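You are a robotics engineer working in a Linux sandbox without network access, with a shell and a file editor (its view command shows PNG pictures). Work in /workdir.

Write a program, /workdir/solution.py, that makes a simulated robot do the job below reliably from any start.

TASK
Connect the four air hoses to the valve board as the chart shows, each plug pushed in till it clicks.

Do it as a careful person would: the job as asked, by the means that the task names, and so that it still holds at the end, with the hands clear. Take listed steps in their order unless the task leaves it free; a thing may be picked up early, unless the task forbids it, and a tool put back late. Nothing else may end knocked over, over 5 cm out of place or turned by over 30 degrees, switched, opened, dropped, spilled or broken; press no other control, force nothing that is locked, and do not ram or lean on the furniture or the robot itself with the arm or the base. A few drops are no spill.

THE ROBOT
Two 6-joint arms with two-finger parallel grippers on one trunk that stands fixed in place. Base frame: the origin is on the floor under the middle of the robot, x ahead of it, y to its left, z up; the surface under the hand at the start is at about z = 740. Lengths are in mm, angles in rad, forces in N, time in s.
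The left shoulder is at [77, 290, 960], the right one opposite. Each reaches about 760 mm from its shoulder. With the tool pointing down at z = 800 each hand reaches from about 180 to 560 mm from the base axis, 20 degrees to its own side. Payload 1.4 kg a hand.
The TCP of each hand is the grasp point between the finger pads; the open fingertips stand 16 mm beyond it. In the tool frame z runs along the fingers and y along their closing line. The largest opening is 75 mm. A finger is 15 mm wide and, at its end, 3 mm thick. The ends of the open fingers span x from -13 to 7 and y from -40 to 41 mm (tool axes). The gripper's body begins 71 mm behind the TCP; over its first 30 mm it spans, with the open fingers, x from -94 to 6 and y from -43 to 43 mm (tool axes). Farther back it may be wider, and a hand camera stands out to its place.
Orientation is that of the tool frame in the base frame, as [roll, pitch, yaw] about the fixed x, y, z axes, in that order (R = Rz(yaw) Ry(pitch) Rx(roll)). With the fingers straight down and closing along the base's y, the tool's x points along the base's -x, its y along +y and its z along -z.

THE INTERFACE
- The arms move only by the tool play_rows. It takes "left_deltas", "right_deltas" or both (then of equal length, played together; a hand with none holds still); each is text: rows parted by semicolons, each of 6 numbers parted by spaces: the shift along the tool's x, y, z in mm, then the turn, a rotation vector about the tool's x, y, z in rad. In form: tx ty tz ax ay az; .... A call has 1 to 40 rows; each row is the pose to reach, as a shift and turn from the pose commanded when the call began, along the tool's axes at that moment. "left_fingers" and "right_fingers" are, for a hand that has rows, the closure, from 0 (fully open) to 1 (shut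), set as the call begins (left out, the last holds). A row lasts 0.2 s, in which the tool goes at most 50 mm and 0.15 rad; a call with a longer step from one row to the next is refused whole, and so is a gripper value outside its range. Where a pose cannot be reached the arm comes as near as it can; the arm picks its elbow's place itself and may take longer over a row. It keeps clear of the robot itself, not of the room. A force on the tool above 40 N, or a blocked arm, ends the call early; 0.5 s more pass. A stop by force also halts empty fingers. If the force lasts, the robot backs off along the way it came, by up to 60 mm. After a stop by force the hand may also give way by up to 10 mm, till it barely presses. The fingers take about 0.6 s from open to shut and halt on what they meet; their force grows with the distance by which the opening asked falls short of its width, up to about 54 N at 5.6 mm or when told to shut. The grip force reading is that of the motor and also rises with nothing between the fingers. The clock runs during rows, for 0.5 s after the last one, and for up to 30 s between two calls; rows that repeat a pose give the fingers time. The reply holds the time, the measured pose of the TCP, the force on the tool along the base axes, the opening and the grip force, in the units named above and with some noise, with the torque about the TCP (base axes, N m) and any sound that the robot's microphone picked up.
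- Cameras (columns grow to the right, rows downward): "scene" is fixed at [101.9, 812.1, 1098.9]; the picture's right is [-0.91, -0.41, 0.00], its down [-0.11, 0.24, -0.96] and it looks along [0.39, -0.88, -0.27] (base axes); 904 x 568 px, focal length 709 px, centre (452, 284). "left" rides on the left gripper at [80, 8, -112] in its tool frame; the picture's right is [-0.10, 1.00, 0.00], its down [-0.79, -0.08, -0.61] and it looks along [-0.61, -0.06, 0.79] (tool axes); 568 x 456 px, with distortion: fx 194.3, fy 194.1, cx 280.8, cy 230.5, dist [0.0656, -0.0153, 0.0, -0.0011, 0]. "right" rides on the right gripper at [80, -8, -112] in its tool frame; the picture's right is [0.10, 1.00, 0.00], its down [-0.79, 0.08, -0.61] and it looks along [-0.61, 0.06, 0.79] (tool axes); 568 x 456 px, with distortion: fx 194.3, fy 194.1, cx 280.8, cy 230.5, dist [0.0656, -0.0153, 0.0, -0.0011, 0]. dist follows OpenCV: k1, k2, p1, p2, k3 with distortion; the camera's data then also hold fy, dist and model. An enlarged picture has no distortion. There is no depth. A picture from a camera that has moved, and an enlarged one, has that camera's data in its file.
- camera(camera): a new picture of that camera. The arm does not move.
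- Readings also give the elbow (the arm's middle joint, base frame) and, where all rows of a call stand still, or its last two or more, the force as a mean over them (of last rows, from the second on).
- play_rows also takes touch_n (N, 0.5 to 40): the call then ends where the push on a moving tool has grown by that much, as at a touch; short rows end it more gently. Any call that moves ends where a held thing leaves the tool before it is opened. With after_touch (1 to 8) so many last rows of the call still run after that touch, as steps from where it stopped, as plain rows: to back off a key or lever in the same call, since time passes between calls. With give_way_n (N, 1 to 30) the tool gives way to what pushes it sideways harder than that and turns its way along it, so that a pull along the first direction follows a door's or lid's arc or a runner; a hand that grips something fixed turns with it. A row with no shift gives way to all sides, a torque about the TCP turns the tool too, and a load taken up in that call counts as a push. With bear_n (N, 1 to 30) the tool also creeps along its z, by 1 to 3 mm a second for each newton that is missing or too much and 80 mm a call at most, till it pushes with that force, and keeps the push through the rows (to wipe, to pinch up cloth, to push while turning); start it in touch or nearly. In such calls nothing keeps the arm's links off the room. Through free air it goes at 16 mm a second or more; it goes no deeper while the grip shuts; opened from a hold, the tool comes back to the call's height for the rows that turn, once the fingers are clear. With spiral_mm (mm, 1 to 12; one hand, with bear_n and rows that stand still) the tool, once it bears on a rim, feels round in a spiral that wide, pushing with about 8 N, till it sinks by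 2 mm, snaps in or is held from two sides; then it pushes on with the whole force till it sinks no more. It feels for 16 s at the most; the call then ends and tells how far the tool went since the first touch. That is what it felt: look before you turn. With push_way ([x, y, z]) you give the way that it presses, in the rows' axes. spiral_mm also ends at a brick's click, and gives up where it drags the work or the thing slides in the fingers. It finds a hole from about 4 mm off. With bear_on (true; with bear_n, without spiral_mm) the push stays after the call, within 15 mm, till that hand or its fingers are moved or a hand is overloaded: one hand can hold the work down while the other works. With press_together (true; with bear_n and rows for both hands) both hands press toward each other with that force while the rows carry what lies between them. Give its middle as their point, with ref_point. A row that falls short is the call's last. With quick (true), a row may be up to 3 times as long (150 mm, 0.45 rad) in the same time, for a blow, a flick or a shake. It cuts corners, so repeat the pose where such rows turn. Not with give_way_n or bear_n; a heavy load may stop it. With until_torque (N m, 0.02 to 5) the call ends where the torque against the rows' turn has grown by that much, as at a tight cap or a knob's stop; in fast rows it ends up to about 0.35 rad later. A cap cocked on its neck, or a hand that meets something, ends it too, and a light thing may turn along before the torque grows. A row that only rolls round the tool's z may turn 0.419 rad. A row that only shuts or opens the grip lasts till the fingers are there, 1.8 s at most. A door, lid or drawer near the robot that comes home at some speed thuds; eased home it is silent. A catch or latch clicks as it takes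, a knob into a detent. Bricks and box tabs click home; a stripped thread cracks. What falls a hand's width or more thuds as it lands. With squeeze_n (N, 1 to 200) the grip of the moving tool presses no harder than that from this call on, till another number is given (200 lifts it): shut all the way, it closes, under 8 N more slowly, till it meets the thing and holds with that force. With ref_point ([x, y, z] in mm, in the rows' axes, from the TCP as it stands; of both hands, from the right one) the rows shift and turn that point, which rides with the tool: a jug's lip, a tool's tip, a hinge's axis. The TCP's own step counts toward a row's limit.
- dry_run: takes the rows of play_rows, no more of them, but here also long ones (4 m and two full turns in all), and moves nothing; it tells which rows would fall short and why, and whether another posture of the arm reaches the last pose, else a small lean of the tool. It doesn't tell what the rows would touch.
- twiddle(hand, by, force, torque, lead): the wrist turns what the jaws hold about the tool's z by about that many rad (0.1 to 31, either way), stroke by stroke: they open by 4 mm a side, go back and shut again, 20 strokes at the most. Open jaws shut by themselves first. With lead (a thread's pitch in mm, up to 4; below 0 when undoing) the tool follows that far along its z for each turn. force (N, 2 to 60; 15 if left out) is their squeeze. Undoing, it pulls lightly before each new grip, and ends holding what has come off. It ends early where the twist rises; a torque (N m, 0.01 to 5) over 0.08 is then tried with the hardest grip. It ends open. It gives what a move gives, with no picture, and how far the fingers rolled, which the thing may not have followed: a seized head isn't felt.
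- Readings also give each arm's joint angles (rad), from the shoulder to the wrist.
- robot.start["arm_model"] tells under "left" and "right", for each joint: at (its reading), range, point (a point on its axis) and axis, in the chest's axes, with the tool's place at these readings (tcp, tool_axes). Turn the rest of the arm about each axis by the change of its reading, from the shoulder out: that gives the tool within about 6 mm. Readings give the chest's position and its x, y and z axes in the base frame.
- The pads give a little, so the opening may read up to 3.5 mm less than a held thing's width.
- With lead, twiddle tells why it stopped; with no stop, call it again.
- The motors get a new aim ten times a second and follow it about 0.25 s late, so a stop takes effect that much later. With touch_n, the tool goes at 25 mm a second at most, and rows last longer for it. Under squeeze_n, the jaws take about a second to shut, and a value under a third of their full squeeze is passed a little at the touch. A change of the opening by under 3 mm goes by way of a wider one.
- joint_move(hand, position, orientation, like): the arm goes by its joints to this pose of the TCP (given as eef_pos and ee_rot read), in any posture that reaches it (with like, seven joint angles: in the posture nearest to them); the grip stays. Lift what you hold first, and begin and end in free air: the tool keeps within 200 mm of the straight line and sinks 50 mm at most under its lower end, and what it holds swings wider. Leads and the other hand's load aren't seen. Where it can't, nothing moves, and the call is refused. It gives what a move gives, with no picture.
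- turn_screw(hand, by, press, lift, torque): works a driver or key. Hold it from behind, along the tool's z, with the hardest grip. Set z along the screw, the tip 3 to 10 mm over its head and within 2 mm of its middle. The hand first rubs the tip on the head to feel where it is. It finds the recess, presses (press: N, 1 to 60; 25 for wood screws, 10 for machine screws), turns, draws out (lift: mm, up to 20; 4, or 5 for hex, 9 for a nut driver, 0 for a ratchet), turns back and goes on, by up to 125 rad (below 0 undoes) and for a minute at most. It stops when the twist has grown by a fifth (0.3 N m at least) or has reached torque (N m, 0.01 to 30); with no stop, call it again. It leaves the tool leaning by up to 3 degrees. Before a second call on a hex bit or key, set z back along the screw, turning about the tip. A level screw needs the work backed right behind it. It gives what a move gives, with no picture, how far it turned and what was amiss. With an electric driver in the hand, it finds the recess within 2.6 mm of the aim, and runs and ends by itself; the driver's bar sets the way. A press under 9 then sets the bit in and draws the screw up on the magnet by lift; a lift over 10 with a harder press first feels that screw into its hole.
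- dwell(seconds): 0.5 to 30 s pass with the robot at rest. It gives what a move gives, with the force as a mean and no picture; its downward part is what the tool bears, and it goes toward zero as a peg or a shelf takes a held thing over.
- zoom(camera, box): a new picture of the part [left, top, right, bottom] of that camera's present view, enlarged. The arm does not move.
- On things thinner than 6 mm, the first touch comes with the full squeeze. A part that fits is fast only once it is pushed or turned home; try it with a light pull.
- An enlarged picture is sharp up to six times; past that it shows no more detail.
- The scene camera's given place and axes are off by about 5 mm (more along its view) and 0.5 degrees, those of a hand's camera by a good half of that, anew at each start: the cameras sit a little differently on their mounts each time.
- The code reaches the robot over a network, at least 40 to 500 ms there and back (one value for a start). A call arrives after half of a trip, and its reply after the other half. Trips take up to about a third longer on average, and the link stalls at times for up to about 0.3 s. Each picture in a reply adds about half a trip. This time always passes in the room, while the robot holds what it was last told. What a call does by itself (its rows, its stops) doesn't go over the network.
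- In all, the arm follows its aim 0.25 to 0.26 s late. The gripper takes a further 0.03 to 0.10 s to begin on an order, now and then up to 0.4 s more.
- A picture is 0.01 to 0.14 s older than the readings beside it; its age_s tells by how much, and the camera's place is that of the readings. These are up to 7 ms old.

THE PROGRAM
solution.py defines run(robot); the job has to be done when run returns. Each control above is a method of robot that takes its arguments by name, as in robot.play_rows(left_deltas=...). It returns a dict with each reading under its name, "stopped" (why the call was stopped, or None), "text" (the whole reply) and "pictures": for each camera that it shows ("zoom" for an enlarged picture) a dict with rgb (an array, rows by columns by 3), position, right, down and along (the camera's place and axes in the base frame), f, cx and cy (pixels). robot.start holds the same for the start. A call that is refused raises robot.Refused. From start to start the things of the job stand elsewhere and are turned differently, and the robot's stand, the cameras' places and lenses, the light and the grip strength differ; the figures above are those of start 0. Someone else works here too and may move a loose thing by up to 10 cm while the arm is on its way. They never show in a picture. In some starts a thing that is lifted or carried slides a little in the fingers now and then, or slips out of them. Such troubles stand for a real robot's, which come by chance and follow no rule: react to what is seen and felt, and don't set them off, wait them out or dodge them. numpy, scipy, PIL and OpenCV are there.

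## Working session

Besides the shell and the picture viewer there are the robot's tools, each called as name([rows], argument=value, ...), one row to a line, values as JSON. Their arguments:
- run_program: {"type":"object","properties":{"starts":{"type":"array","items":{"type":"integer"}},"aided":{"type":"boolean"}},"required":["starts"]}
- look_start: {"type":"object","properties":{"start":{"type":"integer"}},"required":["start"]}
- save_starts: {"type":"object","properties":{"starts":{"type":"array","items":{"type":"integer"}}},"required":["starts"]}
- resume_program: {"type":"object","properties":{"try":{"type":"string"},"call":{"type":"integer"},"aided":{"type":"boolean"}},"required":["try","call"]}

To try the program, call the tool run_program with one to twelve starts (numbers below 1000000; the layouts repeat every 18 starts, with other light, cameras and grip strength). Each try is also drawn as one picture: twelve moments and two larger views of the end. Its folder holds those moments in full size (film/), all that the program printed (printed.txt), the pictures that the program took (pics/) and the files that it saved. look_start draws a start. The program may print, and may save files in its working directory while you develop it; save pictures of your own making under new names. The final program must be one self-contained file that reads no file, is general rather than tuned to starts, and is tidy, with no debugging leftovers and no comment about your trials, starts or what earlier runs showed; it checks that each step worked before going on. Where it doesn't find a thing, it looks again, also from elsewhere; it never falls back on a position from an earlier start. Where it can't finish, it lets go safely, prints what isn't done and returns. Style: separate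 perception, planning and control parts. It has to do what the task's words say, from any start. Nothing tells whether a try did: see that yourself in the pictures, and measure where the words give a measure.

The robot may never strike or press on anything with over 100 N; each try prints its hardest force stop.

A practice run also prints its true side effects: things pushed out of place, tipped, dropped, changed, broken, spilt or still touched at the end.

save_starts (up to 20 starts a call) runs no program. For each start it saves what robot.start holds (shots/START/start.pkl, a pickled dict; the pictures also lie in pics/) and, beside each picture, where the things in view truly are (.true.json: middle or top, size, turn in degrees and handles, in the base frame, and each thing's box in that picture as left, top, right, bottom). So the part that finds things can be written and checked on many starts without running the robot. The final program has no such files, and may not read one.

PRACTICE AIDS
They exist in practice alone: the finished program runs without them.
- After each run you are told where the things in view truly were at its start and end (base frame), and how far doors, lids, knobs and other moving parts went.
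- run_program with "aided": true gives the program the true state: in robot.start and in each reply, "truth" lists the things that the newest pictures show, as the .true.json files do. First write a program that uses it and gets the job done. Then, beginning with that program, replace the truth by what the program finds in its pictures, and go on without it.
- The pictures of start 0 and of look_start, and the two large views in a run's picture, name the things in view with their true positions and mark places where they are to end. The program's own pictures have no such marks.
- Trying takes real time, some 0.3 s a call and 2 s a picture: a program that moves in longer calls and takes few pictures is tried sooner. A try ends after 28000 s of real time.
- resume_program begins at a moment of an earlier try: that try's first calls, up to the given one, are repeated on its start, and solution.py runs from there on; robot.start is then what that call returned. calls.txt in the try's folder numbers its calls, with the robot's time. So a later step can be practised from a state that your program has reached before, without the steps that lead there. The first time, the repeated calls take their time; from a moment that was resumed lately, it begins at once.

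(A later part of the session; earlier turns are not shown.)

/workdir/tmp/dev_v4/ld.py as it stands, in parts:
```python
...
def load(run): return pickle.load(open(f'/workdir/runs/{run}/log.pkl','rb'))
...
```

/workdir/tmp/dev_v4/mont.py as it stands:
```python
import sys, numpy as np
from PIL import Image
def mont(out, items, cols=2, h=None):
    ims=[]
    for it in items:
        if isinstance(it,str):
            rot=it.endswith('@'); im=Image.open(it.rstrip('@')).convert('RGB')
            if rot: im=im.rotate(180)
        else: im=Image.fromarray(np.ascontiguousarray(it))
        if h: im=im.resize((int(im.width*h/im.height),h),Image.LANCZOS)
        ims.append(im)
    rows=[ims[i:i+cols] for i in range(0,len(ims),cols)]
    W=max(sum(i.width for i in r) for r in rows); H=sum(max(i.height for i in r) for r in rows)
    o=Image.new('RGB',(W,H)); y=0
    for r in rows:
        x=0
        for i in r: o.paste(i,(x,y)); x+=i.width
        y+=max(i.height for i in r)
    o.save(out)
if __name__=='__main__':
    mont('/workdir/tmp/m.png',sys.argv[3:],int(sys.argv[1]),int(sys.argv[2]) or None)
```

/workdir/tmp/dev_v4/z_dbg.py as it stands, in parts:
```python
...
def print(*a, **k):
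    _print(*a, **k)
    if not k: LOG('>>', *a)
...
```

```bash
cd /workdir/dev; cat h_arm.py
```

```text
# ======================================================================================================
# Control: one arm
# ======================================================================================================
SHAKE = np.array([1.9, -1.7, 1.5, -1.3, 1.1, -0.9, 0.7, -0.5, 0, 0])
SHAKE_SIGNS = np.array(list(itertools.product((1, -1), repeat=6)))
MOST_BIAS = np.array([0.03, 0.03, 0.03, 0.1, 0.1, 0.1])
HELD_GAPS = {Plug: (11.5, 17.8), Stretch: (0.9, 7.0)}


class Setback(Exception):
    """A step went wrong; the job goes on from a new look at the table."""


def require(condition, trouble):
    if not condition:
        raise Setback(trouble)


class Link:
    """The robot's controls, with the newest readings, the clicks heard so far and the motors' aims where known."""

    def __init__(self, robot):
        self.robot, self.readings, self.clicks, self.aims = robot, robot.start, 0, {}

    def call(self, control, **arguments):
        try:
            reply = getattr(self.robot, control)(**arguments)
        except self.robot.Refused as refusal:
            raise Setback(f"the robot refused {control} ({refusal})") from refusal
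        heard = " ".join(line for line in reply["text"].splitlines() if line.startswith("heard"))
        self.clicks += "snap" in heard or "click" in heard
        if "left_eef_pos" in reply:
            self.readings = reply
        if reply["stopped"] or "out of reach" in reply["text"]:
            self.aims.clear()  # when the robot ends a call early, it changes the aims of both arms
        return reply


class Arm:
    """Moves one arm to true poses in the board's frame, making up for its soft joints and their friction."""

    def __init__(self, link, hand):
        start = link.robot.start
        self.link, self.hand, self.side = link, hand, 1 if hand == "left" else -1
        self.chain = Chain(start, hand)
        self.lens = start["pictures"][hand]
        self.model = Calibration(self.chain, read_pose(start, hand).inverse() @ camera_pose(self.lens))
        self.aim_is_sure, self.bias, self.tint = False, np.zeros(6), None

    @property
    def aim(self):
        return self.link.aims.get(self.hand)

    def reading(self, name):
        return self.link.readings[f"{self.hand}_{name}"]

    def posture(self, tool=None):
        """The joint readings, made finer by the tool's pose, which is given to more digits."""
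        tool = tool or read_pose(self.link.readings, self.hand)
        return self.chain.solve(tool, np.array(self.reading("joint angles"))[JOINTS])[0]

    @property
    def tool(self):
        return self.model.tool(self.posture())

    def holds(self, kind):
        low, high = HELD_GAPS[kind]
        return low < self.reading("finger_gap") < high

    @property
    def holds_something(self):
        return self.reading("finger_gap") > HELD_GAPS[Stretch][0] and self.reading("gripper_force") > 10

    def look(self, point, zoom):
        """An enlarged picture about `point`, placed by the calibration, and the posture it was taken in."""
        size = np.array(self.lens["rgb"].shape[1::-1])
        x, y, depth = self.model.camera(self.posture()).inverse()(point)
        flat = np.array([x, y]) / max(depth, 1.0)
        radial = min(flat @ flat, 2.5)
        bulge = 1 + np.dot(self.lens["dist"][:2], [radial, radial ** 2]) if "dist" in self.lens else 1
        half = size / zoom / 2
        middle = np.clip(flat * bulge * self.lens["f"] + [self.lens["cx"], self.lens["cy"]], half, size - half)
        box = [int(round(edge)) for edge in (*(middle - half), *(middle + half))]
        picture = self.link.call("zoom", camera=self.hand, box=box)["pictures"]["zoom"]
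        q = self.posture(camera_pose(picture) @ self.model.mount.inverse())
        return View(picture["rgb"], self.model.camera(q), picture["f"], np.array([picture["cx"], picture["cy"]])), q

    def sight(self, point, zoom):
        view = self.look(point, zoom)[0]
        return Sight(view, Colours(view.rgb, self.tint), view.f / np.linalg.norm(view.camera.p - point))

    def take_aim(self):
        """Make the motors' aim known by setting it to where the arm is."""
        aim = np.clip(self.posture(), *self.chain.bounds(0.02))
        pose = self.chain.tool(aim)
        self.aim_is_sure = False
        with contextlib.suppress(Setback):
            reply = self.link.call("joint_move", hand=self.hand, position=pose.p.tolist(),
                                   orientation=Rotation.from_matrix(pose.R).as_euler("xyz").tolist(),
                                   like=np.insert(aim, 2, 0).tolist())
            self.aim_is_sure = not reply["stopped"]
        self.link.aims[self.hand] = aim

    def play(self, aims, gap=None):
        """Lead the motors through these joint aims, a row each; False if the robot ended the call early."""
        if self.aim is None:
            self.take_aim()
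        path = [self.aim]
        for aim in np.clip(aims, *self.chain.bounds(0.005)):
            step = self.chain.tool(path[-1]).step_to(self.chain.tool(aim))
            parts = int(max(np.linalg.norm(step[:3]) / 44, np.linalg.norm(step[3:]) / 0.135)) + 1
            path += list(np.linspace(path[-1], aim, parts + 1)[1:])
        fingers = {} if gap is None else {self.hand + "_fingers": 1 - gap / FULL_GAP}
        for first in range(1, len(path), 40):
            part = np.array(path[first:first + 40])
            rows = self.chain.tool(self.aim).inverse() @ self.chain.tool(part)
            text = "; ".join(" ".join(f"{value:.5f}" for value in row) for row in np.c_[rows.p, turn_of(rows.R)])
            self.link.call("play_rows", **{self.hand + "_deltas": text}, **fingers)
            if self.aim is None:
                return False
            self.link.aims[self.hand] = part[-1]
        return True

    def set_gap(self, gap):
        """Open or shut the fingers; a stop halts them, so they are told a second time after one."""
        for _ in range(2):
            if self.play([self.posture() if self.aim is None else self.aim] * 6, gap):
                return

    def leading(self, postures):
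        """Aims for these postures, each leading by as much as friction holds its joint back."""
        before = self.posture()
        lag = self.chain.friction(postures[-1])
        lead = np.zeros(6) if self.aim is None else np.clip(self.aim - self.bias - before, *lag)
        aims = []
        for change, posture in zip(np.diff([before, *postures], axis=0), postures):
            lead = np.clip(lead + 14 * change, *lag)
            aims.append(posture + lead + self.bias)
        return np.array(aims)

    def move(self, *poses, step=35.0, gap=None):
        """Go along straight lines through `poses`; False if they are out of reach or the robot stopped."""
        q = self.posture()
        here, postures = self.model.tool(q), []
        for pose in poses:
            way = here.step_to(pose)
            parts = int(max(np.linalg.norm(way[:3]), 290 * np.linalg.norm(way[3:])) / step) + 1
            for share in np.arange(1, parts + 1) / parts:
                q, miss = self.model.solve(here.changed(way * share), q)
                if miss > 30:
                    return False
                postures.append(q)
            here = pose
        return self.play(self.leading(postures + postures[-1:] * 2), gap)

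    def travel(self, pose, height=115.0, **options):
        """Go to `pose` by way of a height at which the fingers pass over everything."""
        for _ in range(2):
            ends = [end.moved([0, 0, height - end.p[2]]) for end in (self.tool, pose) if end.p[2] < height - 5]
            if self.move(*ends, pose, **options):
                return True
        return False

    def swing_to(self, pose, height=130.0):
        """Rise as far as the arm can, then go to `pose` by the joints: for where no straight way is within reach."""
        raised = self.model.solve(self.tool.moved([0, 0, max(height - self.tool.p[2], 0)]), self.posture())[0]
        return self.play([raised]) and self.play(np.linspace(raised, self.model.solve(pose, self.chain.zero)[0], 30))

    def steady(self, pose, point, within, gap=None):
        """Shake the joints free of their friction about `pose`, and make up for the load that holds them off it.

        The joints swing against each other so that `point` of the tool moves little.  That goes on till the point
        is no farther off than `within`, or three times.
        """
        q = self.model.solve(pose, self.posture())[0]
        low, high = self.chain.friction(q)
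        swings = SHAKE_SIGNS * (high - low) / 2
        shifts = swings @ self.chain.jacobian(q, point)[:3].T
        swing = swings[np.argmin(np.linalg.norm(shifts, axis=1) - 0.1 * shifts[:, 2])]
        for _ in range(3):
            if not self.play(q + self.bias + (low + high) / 2 + np.outer(SHAKE, swing), gap):
                return False
            self.bias = np.clip(self.bias + 0.9 * (q - self.posture()), -MOST_BIAS, MOST_BIAS)
            if np.linalg.norm(pose(point) - self.tool(point)) < within:
                break
        return True

    def relax(self, share=0.0):
        """Push or pull with only this share of the present force."""
        q = self.posture()
        self.play([q if self.aim is None else q + share * (self.aim - q)])

    def push_lead(self, q, point):
        """By how much the aims have to lead for a point of the tool to push towards the board with one newton."""
        return self.chain.jacobian(q, point)[:3].T @ self.model.board().R[:, 0] / STIFFNESS

    def press(self, pose, point, forces):
        """Hold `pose` while a point of the tool pushes towards the board with one force after the other."""
        q = self.model.solve(pose, self.posture())[0]
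        return self.play(q + self.bias + np.outer(forces, self.push_lead(q, point)))

    def rub(self, poses, point, force, sway):
        """Go through `poses`, pushing towards the board and swaying the wrist from side to side."""
        postures = self.model.solve(stack(poses), self.posture())[0]
        forces = force * np.minimum(np.arange(1, len(poses) + 1) / 2, 1)
        aims = self.leading(postures) + np.outer(forces, self.push_lead(postures[0], point))
        aims[:, WRIST_YAW] += sway * np.resize([0, 1, 0, -1], len(poses))
        return self.play(aims)
```

```bash
cd /workdir/dev; cat z_dbg.py tr.py st.py; python3 st.py ../runs/026_start78 | cut -c1-260 | head -16
```

```text
import pickle, time
class Recorder:
    def __init__(s, robot):
        s.robot = robot; s.start = robot.start; s.Refused = robot.Refused; s.log = [('start', {}, robot.start)]; s.notes = []
    def __getattr__(s, name):
        def call(**kw):
            try: r = getattr(s.robot, name)(**kw)
            except s.Refused as e:
                LOG('REFUSED', name, str(e)[:300]); raise
            s.log.append((name, kw, r))
            extra = [l for l in r['text'].split('\n') if (not l.startswith(('left_', 'right_', 'left j', 'right j', 'chest', 'clock', 'truth', 'stops so')) and name not in ('zoom', 'camera')) or l.startswith('heard')]
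            if extra: LOG('  TEXT', ' | '.join(extra)[:300])
            return r
        return call
def LOG(*a):
    print(len(REC.log) - 1, *a, file=LOGF, flush=True)
def DBG(kind, *a):
    d = np.degrees
    if kind == 'plan':
        table, s = a
        LOG('PLUGS', ' '.join(f'{p.colour[0]}({p.pose.p[0]:.0f},{p.pose.p[1]:.0f},{d(p.pose.heading):.0f};{p.quality:.1f})' for p in table.plugs), 'cpu %.0f real %.0f' % (time.process_time(), time.time() - T0))
        if s: LOG('STEP', s.arm.hand, s.part.colour, s.part.pose.p.round(), type(s.part).__name__, 'port', s.port is not None and PORT_NAMES[s.port], 'place', s.place and (s.place.p.round(), d(s.place.heading).round()), 'grip', d([s.grip.lean, s.grip.roll, s.grip.skew]).round(), 'gap %.0f cost %.1f' % (s.grip.gap, s.cost))
        REC.notes.append((len(REC.log) - 1, 'plan', [(p.colour, p.pose.p, p.pose.R) for p in table.plugs], sorted(JOB.planner.seated), {a.hand: a.model.values for a in JOB.arms}, {a.hand: a.tint for a in JOB.arms}, [(p.colour, p.pose.p, p.pose.R) for p in table.stretches], list(JOB.planner.moves)))
    elif kind == 'pick':
        p, g = a; LOG('  pick', p.pose.p, d(turn_of(p.pose.levelled().R.T @ p.pose.R))[:2], 'h %.0f q %.2f' % (d(p.pose.heading), getattr(p, 'quality', 0)))
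    elif kind == 'approach':
        p, g, c, e = a; LOG('  approach', p.pose.p, 'h %.0f q %.2f' % (d(p.pose.heading), getattr(p, 'quality', 0)), 'grip', d([g.lean, g.roll, g.skew]).round(), 'gap %.0f cost %.1f was %.1f' % (g.gap, c, e))
    elif kind == 'trace':
        import traceback; LOG('TRACE', traceback.format_exc())
    elif kind in ('down', 'shut'):
        arm, pose = a; e = pose.step_to(arm.tool); LOG('  ' + kind, e[:3], d(e[3:]), 'F', arm.reading('contact_force'), 'gap', arm.reading('finger_gap'), arm.reading('gripper_force'))
    elif kind == 'held':
        p, h = a; e = h.inverse() @ p.pose; LOG('  held', p.pose.p, 'change', e.p, d(turn_of(e.R)), 'q %.2f' % p.quality)
        REC.notes.append((len(REC.log) - 1, 'held', p.colour, p.pose.p, p.pose.R, h.p, h.R))
    elif kind == 'tip':
        ins, tag = a; LOG('    tip', tag, ins.tip, 'F', ins.arm.reading('contact_force'))
    else: LOG('  ' + kind, *a)
_run, _init, _print = run, Job.__init__, print
def _jobinit(self, robot):
    global JOB
    JOB = self; _init(self, robot)
Job.__init__ = _jobinit
def print(*a, **k):
    _print(*a, **k)
    if not k: LOG('>>', *a)
def run(robot):
    global REC, LOGF, T0
    np.set_printoptions(precision=1, suppress=True, linewidth=200)
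    REC = Recorder(robot); LOGF = open('dbg.txt', 'w'); T0 = time.time()
    try:
        _run(REC); REC.camera(camera='scene')
    finally:
        pickle.dump(REC.log, open('log.pkl', 'wb')); pickle.dump(REC.notes, open('notes.pkl', 'wb'))
"""dbg.txt with the true place of the plug nearest to the working hand"""
import sys,pickle,numpy as np
run=sys.argv[1]; lo,hi=(int(a) for a in sys.argv[2:4]) if len(sys.argv)>3 else (0,10**9)
L=pickle.load(open(f'/workdir/runs/{run}/log.pkl','rb')); hand='left'; last=L[0][2]
for l in open(f'/workdir/runs/{run}/dbg.txt').read().splitlines():
    w=l.split(); i=int(w[0])
    if w[1]=='STEP': hand=w[2]
    if not lo<=i<=hi: continue
    r=L[i][2]; t=''
    if w[1] in('tip','push','held','down','shut','pick','depth') and 'truth' in r:
        p=np.array([x[2] for x in L[:i+1] if hand+'_eef_pos' in x[2]][-1][hand+'_eef_pos'])
        ps=[o for o in r['truth'] if 'plug' in o['name']]
        if ps: o=min(ps,key=lambda o:np.linalg.norm(o['centre']-p)); t=f"   TRUE {o['centre']} t{o['tilt']}"
    print(l[:200]+t)
"""one line per step"""
import sys,re
for run in sys.argv[1:]:
    print('==',run); cur=None
    for l in open(f'/workdir/runs/{run}/dbg.txt'):
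        w=l.split()
        if w[1]=='STEP':
            if cur: print(cur)
            m=re.search(r'STEP (\w)\w+ (\w+) \[(.*?)\] (\w+) port (\w+) place (.*) grip \[(.*?)\] gap (\d+) cost (\S+)',l); xy=m[3].split()
            to=m[5] if m[5]!='False' else ','.join(re.findall(r'-?\d+',m[6].replace('float64',''))[:2])
            cur=f"{w[0]:>4} {m[1]} {m[2]:6} {m[4][0]} {xy[0]:>5}{xy[1]:>6} >{to:9} c{m[9]:>5} "
        elif w[1]=='approach': cur+=f"[{' '.join(l.split('grip [')[1].split(']')[0].replace('.','').split())} g{w[-5]} c{w[-3]}] "
        elif w[1]=='shut': cur+='gap'+w[-2]+' '
        elif w[1]=='held': cur+='H'+w[-1][1:]+' '
        elif w[1]=='tip' and w[2]=='rub': cur+='r'
        elif w[1]=='tip' and w[2]=='shove' and float(w[3])>20: cur+=' P'+l.split('[')[1].split()[0]
        elif w[1]=='TEXT' and cur: cur+=' snap' if 'snap' in l else ' {'+' '.join(w[2:])[:60]+'}'
        elif w[1]=='>>' and 'Setback' in l: cur+=' !!'+' '.join(w[3:])
        elif w[1] in('TRACE','REFUSED') or w[1]=='>>' and ('Not' in l or 'Stopping' in l): print(l.strip())
    print(cur)
== ../runs/026_start78
  56 l blue   S -157.  -10. >-169,24   c -5.8 [15 0 0 g15 c0.0] gap2.2 
  79 l blue   P -172.   63. >-190,230  c  2.6 [15 0 180 g26 c0.0] gap15.5 
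 102 l yellow P -155.  151. >-150,255  c-11.0 [15 10 180 g26 c0.4] gap15.2 
 124 l green  P -132. -119. >2B        c  2.7 [38 0 0 g26 c0.0] gap15.5 H.71 r snap P12.6
 160 r green  P  -48.  178. >L1        c  0.5 [38 0 -8 g29 c1.5] gap15.5 H.73 r snap P12.9
 194 l blue   P -192.  229. >-190,260  c -2.9 [15 0 0 g26 c0.0] gap15.5 
 216 l blue   P -192.  260. >-190,285  c -2.5 [15 0 0 g26 c0.0] gap15.5 
 238 l blue   P -195.  282. >-190,310  c -3.0 [15 0 0 g26 c0.0] gap15.5 
 260 l blue   P -192.  308. >C2        c  2.9 [38 0 0 g26 c0.0] gap15.5 H.66 r snap P12.4
 292 l blue   P -130.  -49. >1A        c  7.9 [38 8 0 g26 c6.3] gap13.7 H.59 r snap P12.2 {stopped in row 6 (left hand): the force on the tool passed i}
 343 l red    P -122.  308. >C1        c  4.3 [33 -8 -16 g32 c1.4] gap15.2 H.71 r snap P12.4
 387 l red    P -110.  -59. >1B        c  0.3 [38 8 0 g26 c0.3] gap15.2 H.52 rrrrrrH.58 rrrrrrH.67 r P11.4 P11.6 P11.9 {stopped in row 10 (left hand): the arm was blocked; the comm} P12.3H.61 rrrrrr !!the red plug doesn't click into 1B.
 507 r red    S -141.   29. >-136,34   c 13.8 [15 -9 180 g10 c1.9] gap2.6 
 542 l red    S -114.   11. >-112,71   c 13.7 [15 0 0 g10 c16.2] 
 546 l red    S -114.   11. >-113,45   c 13.4 [15 -9 0 g10 c9.5] 
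```

```bash
cd /workdir/dev; python3 tr.py 026_start78 258 390 | cut -c1-260
```

```text
260 PLUGS r(-108,7,-143;1.8) r(-125,306,116;0.6) y(-156,-79,-95;1.7) y(-154,258,94;0.9) b(-135,-25,-80;1.0) b(-192,308,91;0.6) cpu 61 real 655
260 STEP left blue [-192.  308.    7.] Plug port C2 place None grip [38.  0.  0.] gap 26 cost 2.9
263   approach [-191.   309.4    7.6] h 91 q 0.73 grip [38.  0.  0.] gap 26 cost 0.0 was 0.0
265   pick [-191.4  309.9    7.7] [ 0.1 -0.4] h 91 q 0.77   TRUE [284.0, 319.0, 747.0] t90
268   down [-1.1  0.4 -1.2] [ 0.4  0.2 -0.3] F [-0.3, -1.2, 6.2] gap 26.3 0.0   TRUE [284.0, 319.0, 747.0] t90
270   shut [ 0.   0.1 -1.1] [ 0.5 -0.2 -0.5] F [1.7, -0.6, 3.4] gap 15.5 54.9   TRUE [284.0, 319.0, 748.0] t90
276   held [ 0.4  0.1 10.1] change [-0.8  0.1  0.4] [-0.3  0.7 -0.1] q 0.66   TRUE [442.0, 145.0, 786.0] t90
276   mouth [ 0.  -0.3  0.3]
278     tip steady [-5.6  3.3  5. ] F [-1.5, 0.6, -1.0]   TRUE [450.0, 146.0, 790.0] t90
279     tip touch [-0.4  2.9  4.4] F [-9.4, 1.9, 3.4]   TRUE [454.0, 144.0, 789.0] t90
279   room 7.219169469772426 [-0.4 -0.3  0.3]
280     tip rub 1.7 -1.6 [6.2 3.  0.7] F [-5.6, -0.9, 6.0]   TRUE [461.0, 144.0, 785.0] t92
281     tip shove 13.0 [7.5 2.4 1.3] F [-4.9, 1.9, -1.9]   TRUE [462.0, 144.0, 786.0] t91
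282   TEXT heard: snap
282     tip shove 24.0 [12.4  2.1  1.2] F [-5.4, 1.9, -0.5]   TRUE [466.0, 144.0, 786.0] t91
282 >> The blue hose has clicked into C2.
292 PLUGS r(-108,7,-143;1.7) r(-124,306,116;0.7) y(-155,-80,-96;1.7) y(-153,258,94;0.9) b(-130,-49,-51;1.6) cpu 67 real 762
292 STEP left blue [-130.  -49.    7.] Plug port 1A place None grip [38.  8.  8.] gap 29 cost 7.9
295   approach [-129.6  -50.6    6.6] h -51 q 0.70 grip [38.  8.  0.] gap 26 cost 6.3 was 7.9
297   pick [-129.3  -48.7    6.8] [-1.1  0.1] h -51 q 0.78   TRUE [353.0, -59.0, 747.0] t90
300   down [ 1.2  0.5 -1. ] [-0.1 -0.3 -0.4] F [-4.0, 1.6, 9.1] gap 26.6 0.0   TRUE [352.0, -59.0, 747.0] t90
302   shut [ 1.2  0.  -0.5] [-0.3 -0.3 -0.5] F [-0.7, 0.3, 1.5] gap 13.7 54.8   TRUE [355.0, -61.0, 750.0] t93
310   held [-3.2  0.  13.7] change [ 4.9 -0.3  2.1] [-20.9  -3.2  -0.3] q 0.59   TRUE [438.0, 24.0, 798.0] t93
310   mouth None
314     tip steady [-11.6 -43.2  12.2] F [-1.1, -14.3, -2.0]   TRUE [441.0, 26.0, 799.0] t91
315     tip touch [  2.4 -43.5  13.9] F [-6.3, -13.3, -0.5]   TRUE [453.0, 25.0, 800.0] t92
315   room 6.3906692831587515 [2.4 0.  0. ]
316     tip rub 1.7 -1.6 [  0.3 -42.5   3.1] F [-4.2, -12.9, 0.7]   TRUE [454.0, 26.0, 789.0] t92
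317     tip shove 13.0 [  6.1 -44.9   0.5] F [-3.3, -3.2, -2.4]   TRUE [460.0, 26.0, 786.0] t89
318   TEXT heard: snap
318     tip shove 24.0 [ 12.2 -45.4   0.2] F [-3.7, -2.9, -1.1]   TRUE [466.0, 26.0, 786.0] t90
318 >> The blue hose has clicked into 1A.
322   TEXT stopped in row 6 (left hand): the force on the tool passed its limit at 40 N (the readings are from after the stop); the commanded pose is now the measured one
343 PLUGS r(-108,7,-146;6.1) r(-122,308,114;1.9) y(-157,-80,-96;4.5) y(-150,260,95;2.1) cpu 82 real 979
343 STEP left red [-122.  308.    7.] Plug port C1 place None grip [ 33.  -8. -16.] gap 32 cost 4.3
346   approach [-122.4  307.2    7.7] h 115 q 0.75 grip [ 33.  -8. -16.] gap 32 cost 1.4 was 1.4
348   pick [-123.   308.     7.6] [-1.1 -0.2] h 115 q 0.79   TRUE [348.0, 316.0, 747.0] t90
351   down [-1.5  1.  -1.1] [ 0.1  0.3 -0.1] F [-1.5, -2.3, 7.9] gap 31.8 0.0   TRUE [348.0, 316.0, 747.0] t90
353   shut [-2.   0.9 -1. ] [ 0.2  0.5 -0.2] F [-1.3, -0.3, 1.8] gap 15.2 54.2   TRUE [348.0, 319.0, 748.0] t91
359   held [-0.5 -0.1 14.1] change [ 4.1 -0.1  0. ] [ 0.8 -0.5 -0.2] q 0.71   TRUE [446.0, 197.0, 787.0] t91
359   mouth [0.  0.2 0.5]
361     tip steady [-5.4  2.5  4.8] F [-0.6, 0.0, 0.0]   TRUE [448.0, 198.0, 791.0] t90
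362     tip touch [1.6 3.  4.9] F [-8.6, 0.7, 1.7]   TRUE [454.0, 197.0, 791.0] t90
362   room 4.550970519589686 [1.6 0.2 0.5]
363     tip rub 1.7 -1.6 [ 6.1  2.2 -0.1] F [-5.4, -1.5, 5.2]   TRUE [460.0, 196.0, 785.0] t92
364     tip shove 13.0 [7.6 1.8 0.5] F [-5.4, 0.4, -2.1]   TRUE [462.0, 196.0, 786.0] t91
365   TEXT heard: snap
365     tip shove 24.0 [12.4  1.8  0.6] F [-5.1, 0.5, -1.5]   TRUE [466.0, 196.0, 786.0] t91
365 >> The red hose has clicked into C1.
387 PLUGS r(-110,-59,-74;2.7) y(-157,-79,-96;4.9) y(-151,260,94;2.9) cpu 96 real 1105
387 STEP left red [-110.  -59.    7.] Plug port 1B place None grip [38.  8.  0.] gap 26 cost 0.3
390   approach [-112.5  -62.1    6.9] h -74 q 0.67 grip [38.  8.  0.] gap 26 cost 0.3 was 0.3
```

```bash
cd /workdir/dev; cat d2_sense.py
```

```text
def find_plugs(sights, colour, seated, count):
    """The `count` surest loose plugs of a colour, from all pictures together."""
    found = []
    for sight in sights:
        for plug in lying_plugs(sight, colour):
            at_port = sight.view.on_plane(sight.view.pixels(plug.pose.p), 2, PORT_Z)
            if all(np.linalg.norm(at_port - plug_at_port(port, SEATED_DEPTH).p) > 14 for port in seated):
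                found.append(plug)
    plugs = []
    for plug in sorted(found, key=lambda plug: -plug.quality):
        same = [other for other in plugs if distance(plug, other) < 22]
        if same:
            same[0].quality += plug.quality
        else:
            plugs.append(plug)
    return sorted(plugs, key=lambda plug: -plug.quality)[:count]


def silhouette(view, plug):
    """The pixels that a plug's body and collar cover, with a little room round them."""
    corners = np.concatenate([1.25 * HEXAGON + [x, 0, 0] for x in (-BODY_HALF - 2, NUT_END)] +
                             [0.7 * HEXAGON + [COLLAR_END - 2, 0, 0]])
    pixels = np.clip(view.pixels(plug(corners)), -5000, 5000).astype(np.int32)
    return cv2.fillConvexPoly(np.zeros(view.rgb.shape[:2], np.uint8), cv2.convexHull(pixels), 1) > 0


def hose_bits_at(sights, points, but=None, least=1):
    """The hose colours at points in space, on which all pictures that show a point agree; `but` is left out."""
    agreed, seen = np.full(points.shape[:-1], sum(BIT.values()), np.uint8), 0
    for sight in sights:
        pixels = sight.view.pixels(points)
        shown = sight.view.shows(pixels)
        columns, rows = np.moveaxis(np.rint(pixels * shown[..., None]).astype(int), -1, 0)
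        hidden = sight.colours.black | silhouette(sight.view, but.pose) if isinstance(but, Plug) else sight.colours.black
        shown &= ~hidden[rows, columns]
        agreed[shown] &= sight.hose_bits[rows, columns][shown]
        seen = seen + shown
    return agreed * (seen >= least)


def find_stretches(sights, colours, low, high):
    """Pieces of hose that lie on the table between the corners `low` and `high`, one every 8 mm or so."""
    grid = table_grid(low, high, 1.0, HOSE_RADIUS)
    on_table = (grid[..., 0] > TABLE_FRONT) & (grid[..., 1] < TABLE_LEFT) & ~behind_face(grid)
    needed = np.where(grid[..., 1] < PLATE_HALF + 60, min(len(sights), 2), 1)  # before the board, hoses hang in the air
    bits = hose_bits_at(sights, grid, least=needed) * on_table
    x, y = np.mgrid[-11:12, -11:12].astype(np.float32)
    window = np.float32(np.hypot(x, y) <= 11)
    stretches = []
    for colour in colours:
        mask = np.float32(bits & BIT[colour] > 0)
        area, *moments = (cv2.filter2D(mask, -1, window * weight) for weight in (1, x, y, x * x, x * y, y * y))
        mx, my, xx, xy, yy = np.array(moments) / np.maximum(area, 1)
        mean, half = (xx + yy) / 2, np.hypot((xx - yy) / 2, xy)
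        ridge = (mask > 0) & (area > 42) & (np.hypot(mx, my) < 0.9) & (mean + half > 30) & (mean - half < 9)
        taken = np.zeros(mask.shape, np.uint8)
        for cell in zip(*np.nonzero(ridge)):
            if not taken[cell]:
                cv2.circle(taken, (int(cell[1]), int(cell[0])), 7, 1, -1)
                heading = 0.5 * np.arctan2(2 * xy[cell], xx[cell] - yy[cell])
                stretches.append(Stretch(colour, flat_pose(*(grid[cell] + [mx[cell], my[cell], 0]), heading)))
    return stretches


def find_again(sight, part):
    """A plug or a stretch as a close picture shows it; None if it isn't about where it was."""
    if isinstance(part, Plug):
        guesses = [part, *(plug for plug in lying_plugs(sight, part.colour) if 6 < distance(plug, part) < 25)]
        seen = max((search_plug(sight, part.colour, guess.pose.levelled(), (12.0, 12.0, 7.0, 0.2, 0.12, 0.3), 1500)
                    for guess in guesses), key=lambda plug: plug.quality)
        return seen if seen.quality > SURE_QUALITY else None
    near = find_stretches([sight], [part.colour], part.pose.p - 32, part.pose.p + 32)
    seen = min(near, key=functools.partial(distance, part), default=None)
    if seen is None or distance(seen, part) > 13:
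        return None
    abreast = seen.pose(seen.pose.inverse()(part.pose.p) * [1, 0, 0])
    swing = wrap(2 * (seen.pose.heading - part.pose.heading)) / 2
    return Stretch(part.colour, flat_pose(*abreast, part.pose.heading + swing))


@dataclass
class Table:
    """What a round of pictures shows of the table."""
    sights: list
    plugs: list = field(default_factory=list)
    stretches: list = field(default_factory=list)
    close_looks: int = 0

    def cluttered(self, points, but):
        """Which points lie in something coloured other than the part `but`."""
        bits = hose_bits_at(self.sights, points, but)
        return (bits if isinstance(but, Plug) else bits & (sum(BIT.values()) - BIT[but.colour])) > 0

    def neighbours(self, part):
        """The plugs that lie near a part, and the nearest stretches of the other hoses that do."""
        others = [plug for plug in self.plugs if plug.colour != part.colour or distance(plug, part) > 14]
        nearest = sorted(self.stretches, key=functools.partial(distance, part))
        for colour in COLOURS:
            others += [stretch for stretch in nearest if stretch.colour == colour != part.colour][:3]
        return [other for other in others if distance(other, part) < 55]

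    def line(self, colour):
        """Points all along a hose from right to left, also where it is hidden or lifted off the table."""
        points = [part.pose.p for part in self.plugs + self.stretches if part.colour == colour]
        points.sort(key=lambda point: point[1])
        between = [np.linspace(a, b, int(np.linalg.norm(b - a) / 12) + 1, endpoint=False)
                   for a, b in zip(points, points[1:])]
        return np.concatenate([*between, np.reshape(points[-1:], (-1, 3))])

    def touching(self, colour):
        """The colours of the hoses that lie across this one or close by it."""
        own = self.line(colour)[:, None]
        return {other for other in COLOURS
                if other != colour and (np.linalg.norm(own - self.line(other), axis=-1) < 25).any()}

    def lies_on(self, colour, other):
        """Whether a hose lies across another one: the pictures then show that one in two pieces that end at it."""
        for sight in self.sights:
            pieces = ndimage.label(sight.colours.mask[other])[0]
            met = np.setdiff1d(pieces[sight.hose_bits & BIT[colour] > 0], 0)
            if (np.bincount(pieces.ravel())[met] > 60).sum() > 1:
                return True
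        return False

    def add_close_look(self, sight, part, seen, lying_colours):
        """Take in a close picture, in which `part` was found as `seen`."""
        self.sights.append(sight)
        self.close_looks += 1
        self.plugs = [seen if plug is part else plug for plug in self.plugs]
        fresh = find_stretches([sight], lying_colours, seen.pose.p - 60, seen.pose.p + 60)
        renewed = {stretch.colour for stretch in fresh if distance(stretch, seen) < 45}
        self.stretches = fresh + [old for old in self.stretches if old.colour not in renewed or distance(old, seen) > 45]


def empty_ports(sights):
    """The ports whose golden ring two pictures or more show whole."""
    rings = [mark for mark in MARKS if mark.ring]
    ports = [mark.port for sight in sights
             for mark, _ in match_marks(sight.view, {True: goldness(sight.view.rgb)}, rings, 5.5, 0.85)]
    return {port for port in ports if ports.count(port) > 1}


def locate_port(view, port):
    """Where the picture shows a port's mouth, from the edge of its golden ring; None if too little of it shows."""
    gold, blue = goldness(view.rgb), view.rgb[..., 2].astype(np.float32)
    angles = np.radians(np.arange(-20, 201, 4))
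    spokes = np.stack([np.zeros_like(angles), np.cos(angles), np.sin(angles)], 1)
    middle, rows = port_point(port), np.arange(len(angles))
    for reach in (5.0, 2.5, 1.0):
        radii = RING_RADII[1] + np.arange(-reach - 1, reach + 1.01, 0.1)
        pixels = view.pixels(middle + spokes[:, None] * radii[:, None])
        golds, blues = (ndimage.gaussian_filter1d(sample(layer, pixels), 2, axis=1) for layer in (gold, blue))
        rim = (golds[:, :-20] > 0.12) & (golds[:, 20:] < 0.5 * golds[:, :-20]) & (blues[:, 20:] > 1.5 * blues[:, :-20])
        drop = np.where(rim, golds[:, 8:-12] - golds[:, 12:-8], 0)[:, ::-1]
        strong = (drop >= ndimage.maximum_filter1d(drop, 15, axis=1)) & (drop > 0.5 * drop.max(1, keepdims=True))
        good = strong.any(1) & view.shows(pixels).all(1)
        if good.sum() < 14:
            return None
        edge = (middle + spokes * radii[10:-10][::-1][strong.argmax(1), None])[good]
        shift, _, errors = fit(lambda s: (np.linalg.norm(edge - middle - [0, *s], axis=1) - RING_RADII[1]) / 0.15,
                               np.zeros(2), np.zeros(2), prior([4.0, 4.0]), POSE_STEPS[:2], 2 * reach)
        middle = middle + [0, *shift]
    return middle if (np.abs(errors) < 2).sum() >= 14 else None


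# ======================================================================================================
# Perception: the chart
# ======================================================================================================
def chart_dots(view, colours):
    """The chart's black dots as (pixel, colour of the line that hangs from it), in the upright picture."""
    light = colours.light[::-1, ::-1]
    masks = np.array([colours.mask[colour][::-1, ::-1] for colour in COLOURS])
    dark = (light < 0.5 * cv2.morphologyEx(light, cv2.MORPH_CLOSE, np.ones((31, 31), np.uint8))) & ~masks.any(0)
    depth = cv2.distanceTransform(dark.astype(np.uint8), cv2.DIST_L2, 5)
    blobs, count = ndimage.label((depth > 2.7) & (depth >= 0.8 * ndimage.maximum_filter(depth, 9)))
    dots = []
    for blob, box in enumerate(ndimage.find_objects(blobs), 1):
        rows, columns = np.nonzero(blobs[box] == blob)
        row, column = int(box[0].start + rows.mean()), int(box[1].start + columns.mean())
        radius = depth[box].max()
        below = masks[:, row + int(1.3 * radius):row + int(4 * radius), max(column - int(radius), 0):column + int(radius) + 1]
        if np.ptp(rows) < 2 * radius and np.ptp(columns) < 2 * radius and below.size:
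            lengths = below.any(2).mean(1)
            if lengths.max() > 0.6:
                dots.append((np.array([column, row]), COLOURS[lengths.argmax()]))
    return dots


def read_chart(view, colours):
    """The hose colour for each port, from the chart's row of dots, which runs as the ports do; None if unclear."""
    dots = sorted(chart_dots(view, colours), key=lambda dot: dot[0][0])
    for (first, _), (last, _) in itertools.combinations(dots, 2):
        if last[0] - first[0] < 100:
            continue
        across = unit((last - first)[::-1] * [1.0, -1.0])
        row = [colour for pixel, colour in dots if abs((pixel - first) @ across) < 4]
        if sorted(row) == sorted(COLOURS * 2):
            return row
    return None
```

```bash
cd /workdir/dev; cat show.py; python3 - <<'E'
import pickle
L=pickle.load(open('../runs/026_start78/log.pkl','rb'))
print([(i,l[0]) for i,l in enumerate(L) if 286<=i<=345 and l[0]=='zoom'])
E
```

```text
import sys,pickle,numpy as np
from mont import mont
L=pickle.load(open(f'/workdir/runs/{sys.argv[1]}/log.pkl','rb'))
cols=int(sys.argv[2]); H=int(sys.argv[3]) or None
ids=[int(a) for a in sys.argv[4:]]
if not ids: print([(i,l[1].get('camera')) for i,l in enumerate(L) if l[0] in('zoom','camera')])
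ims=[]
for i in ids:
    n,kw,r=L[i]; p=list(r['pictures'].values())[0]['rgb']
    ims.append(p if kw.get('camera')=='scene' else p[::-1,::-1])
if ims: mont('/workdir/tmp/m.png',ims,cols,H)
[(289, 'zoom'), (290, 'zoom'), (291, 'zoom'), (292, 'zoom'), (295, 'zoom'), (297, 'zoom'), (310, 'zoom'), (328, 'zoom'), (329, 'zoom'), (330, 'zoom'), (331, 'zoom'), (334, 'zoom'), (335, 'zoom'), (336, 'zoom'), (337, 'zoom'), (340, 'zoom'), (341, 'zoom'), (342, 'zoom'), (343, 'zoom')]
```

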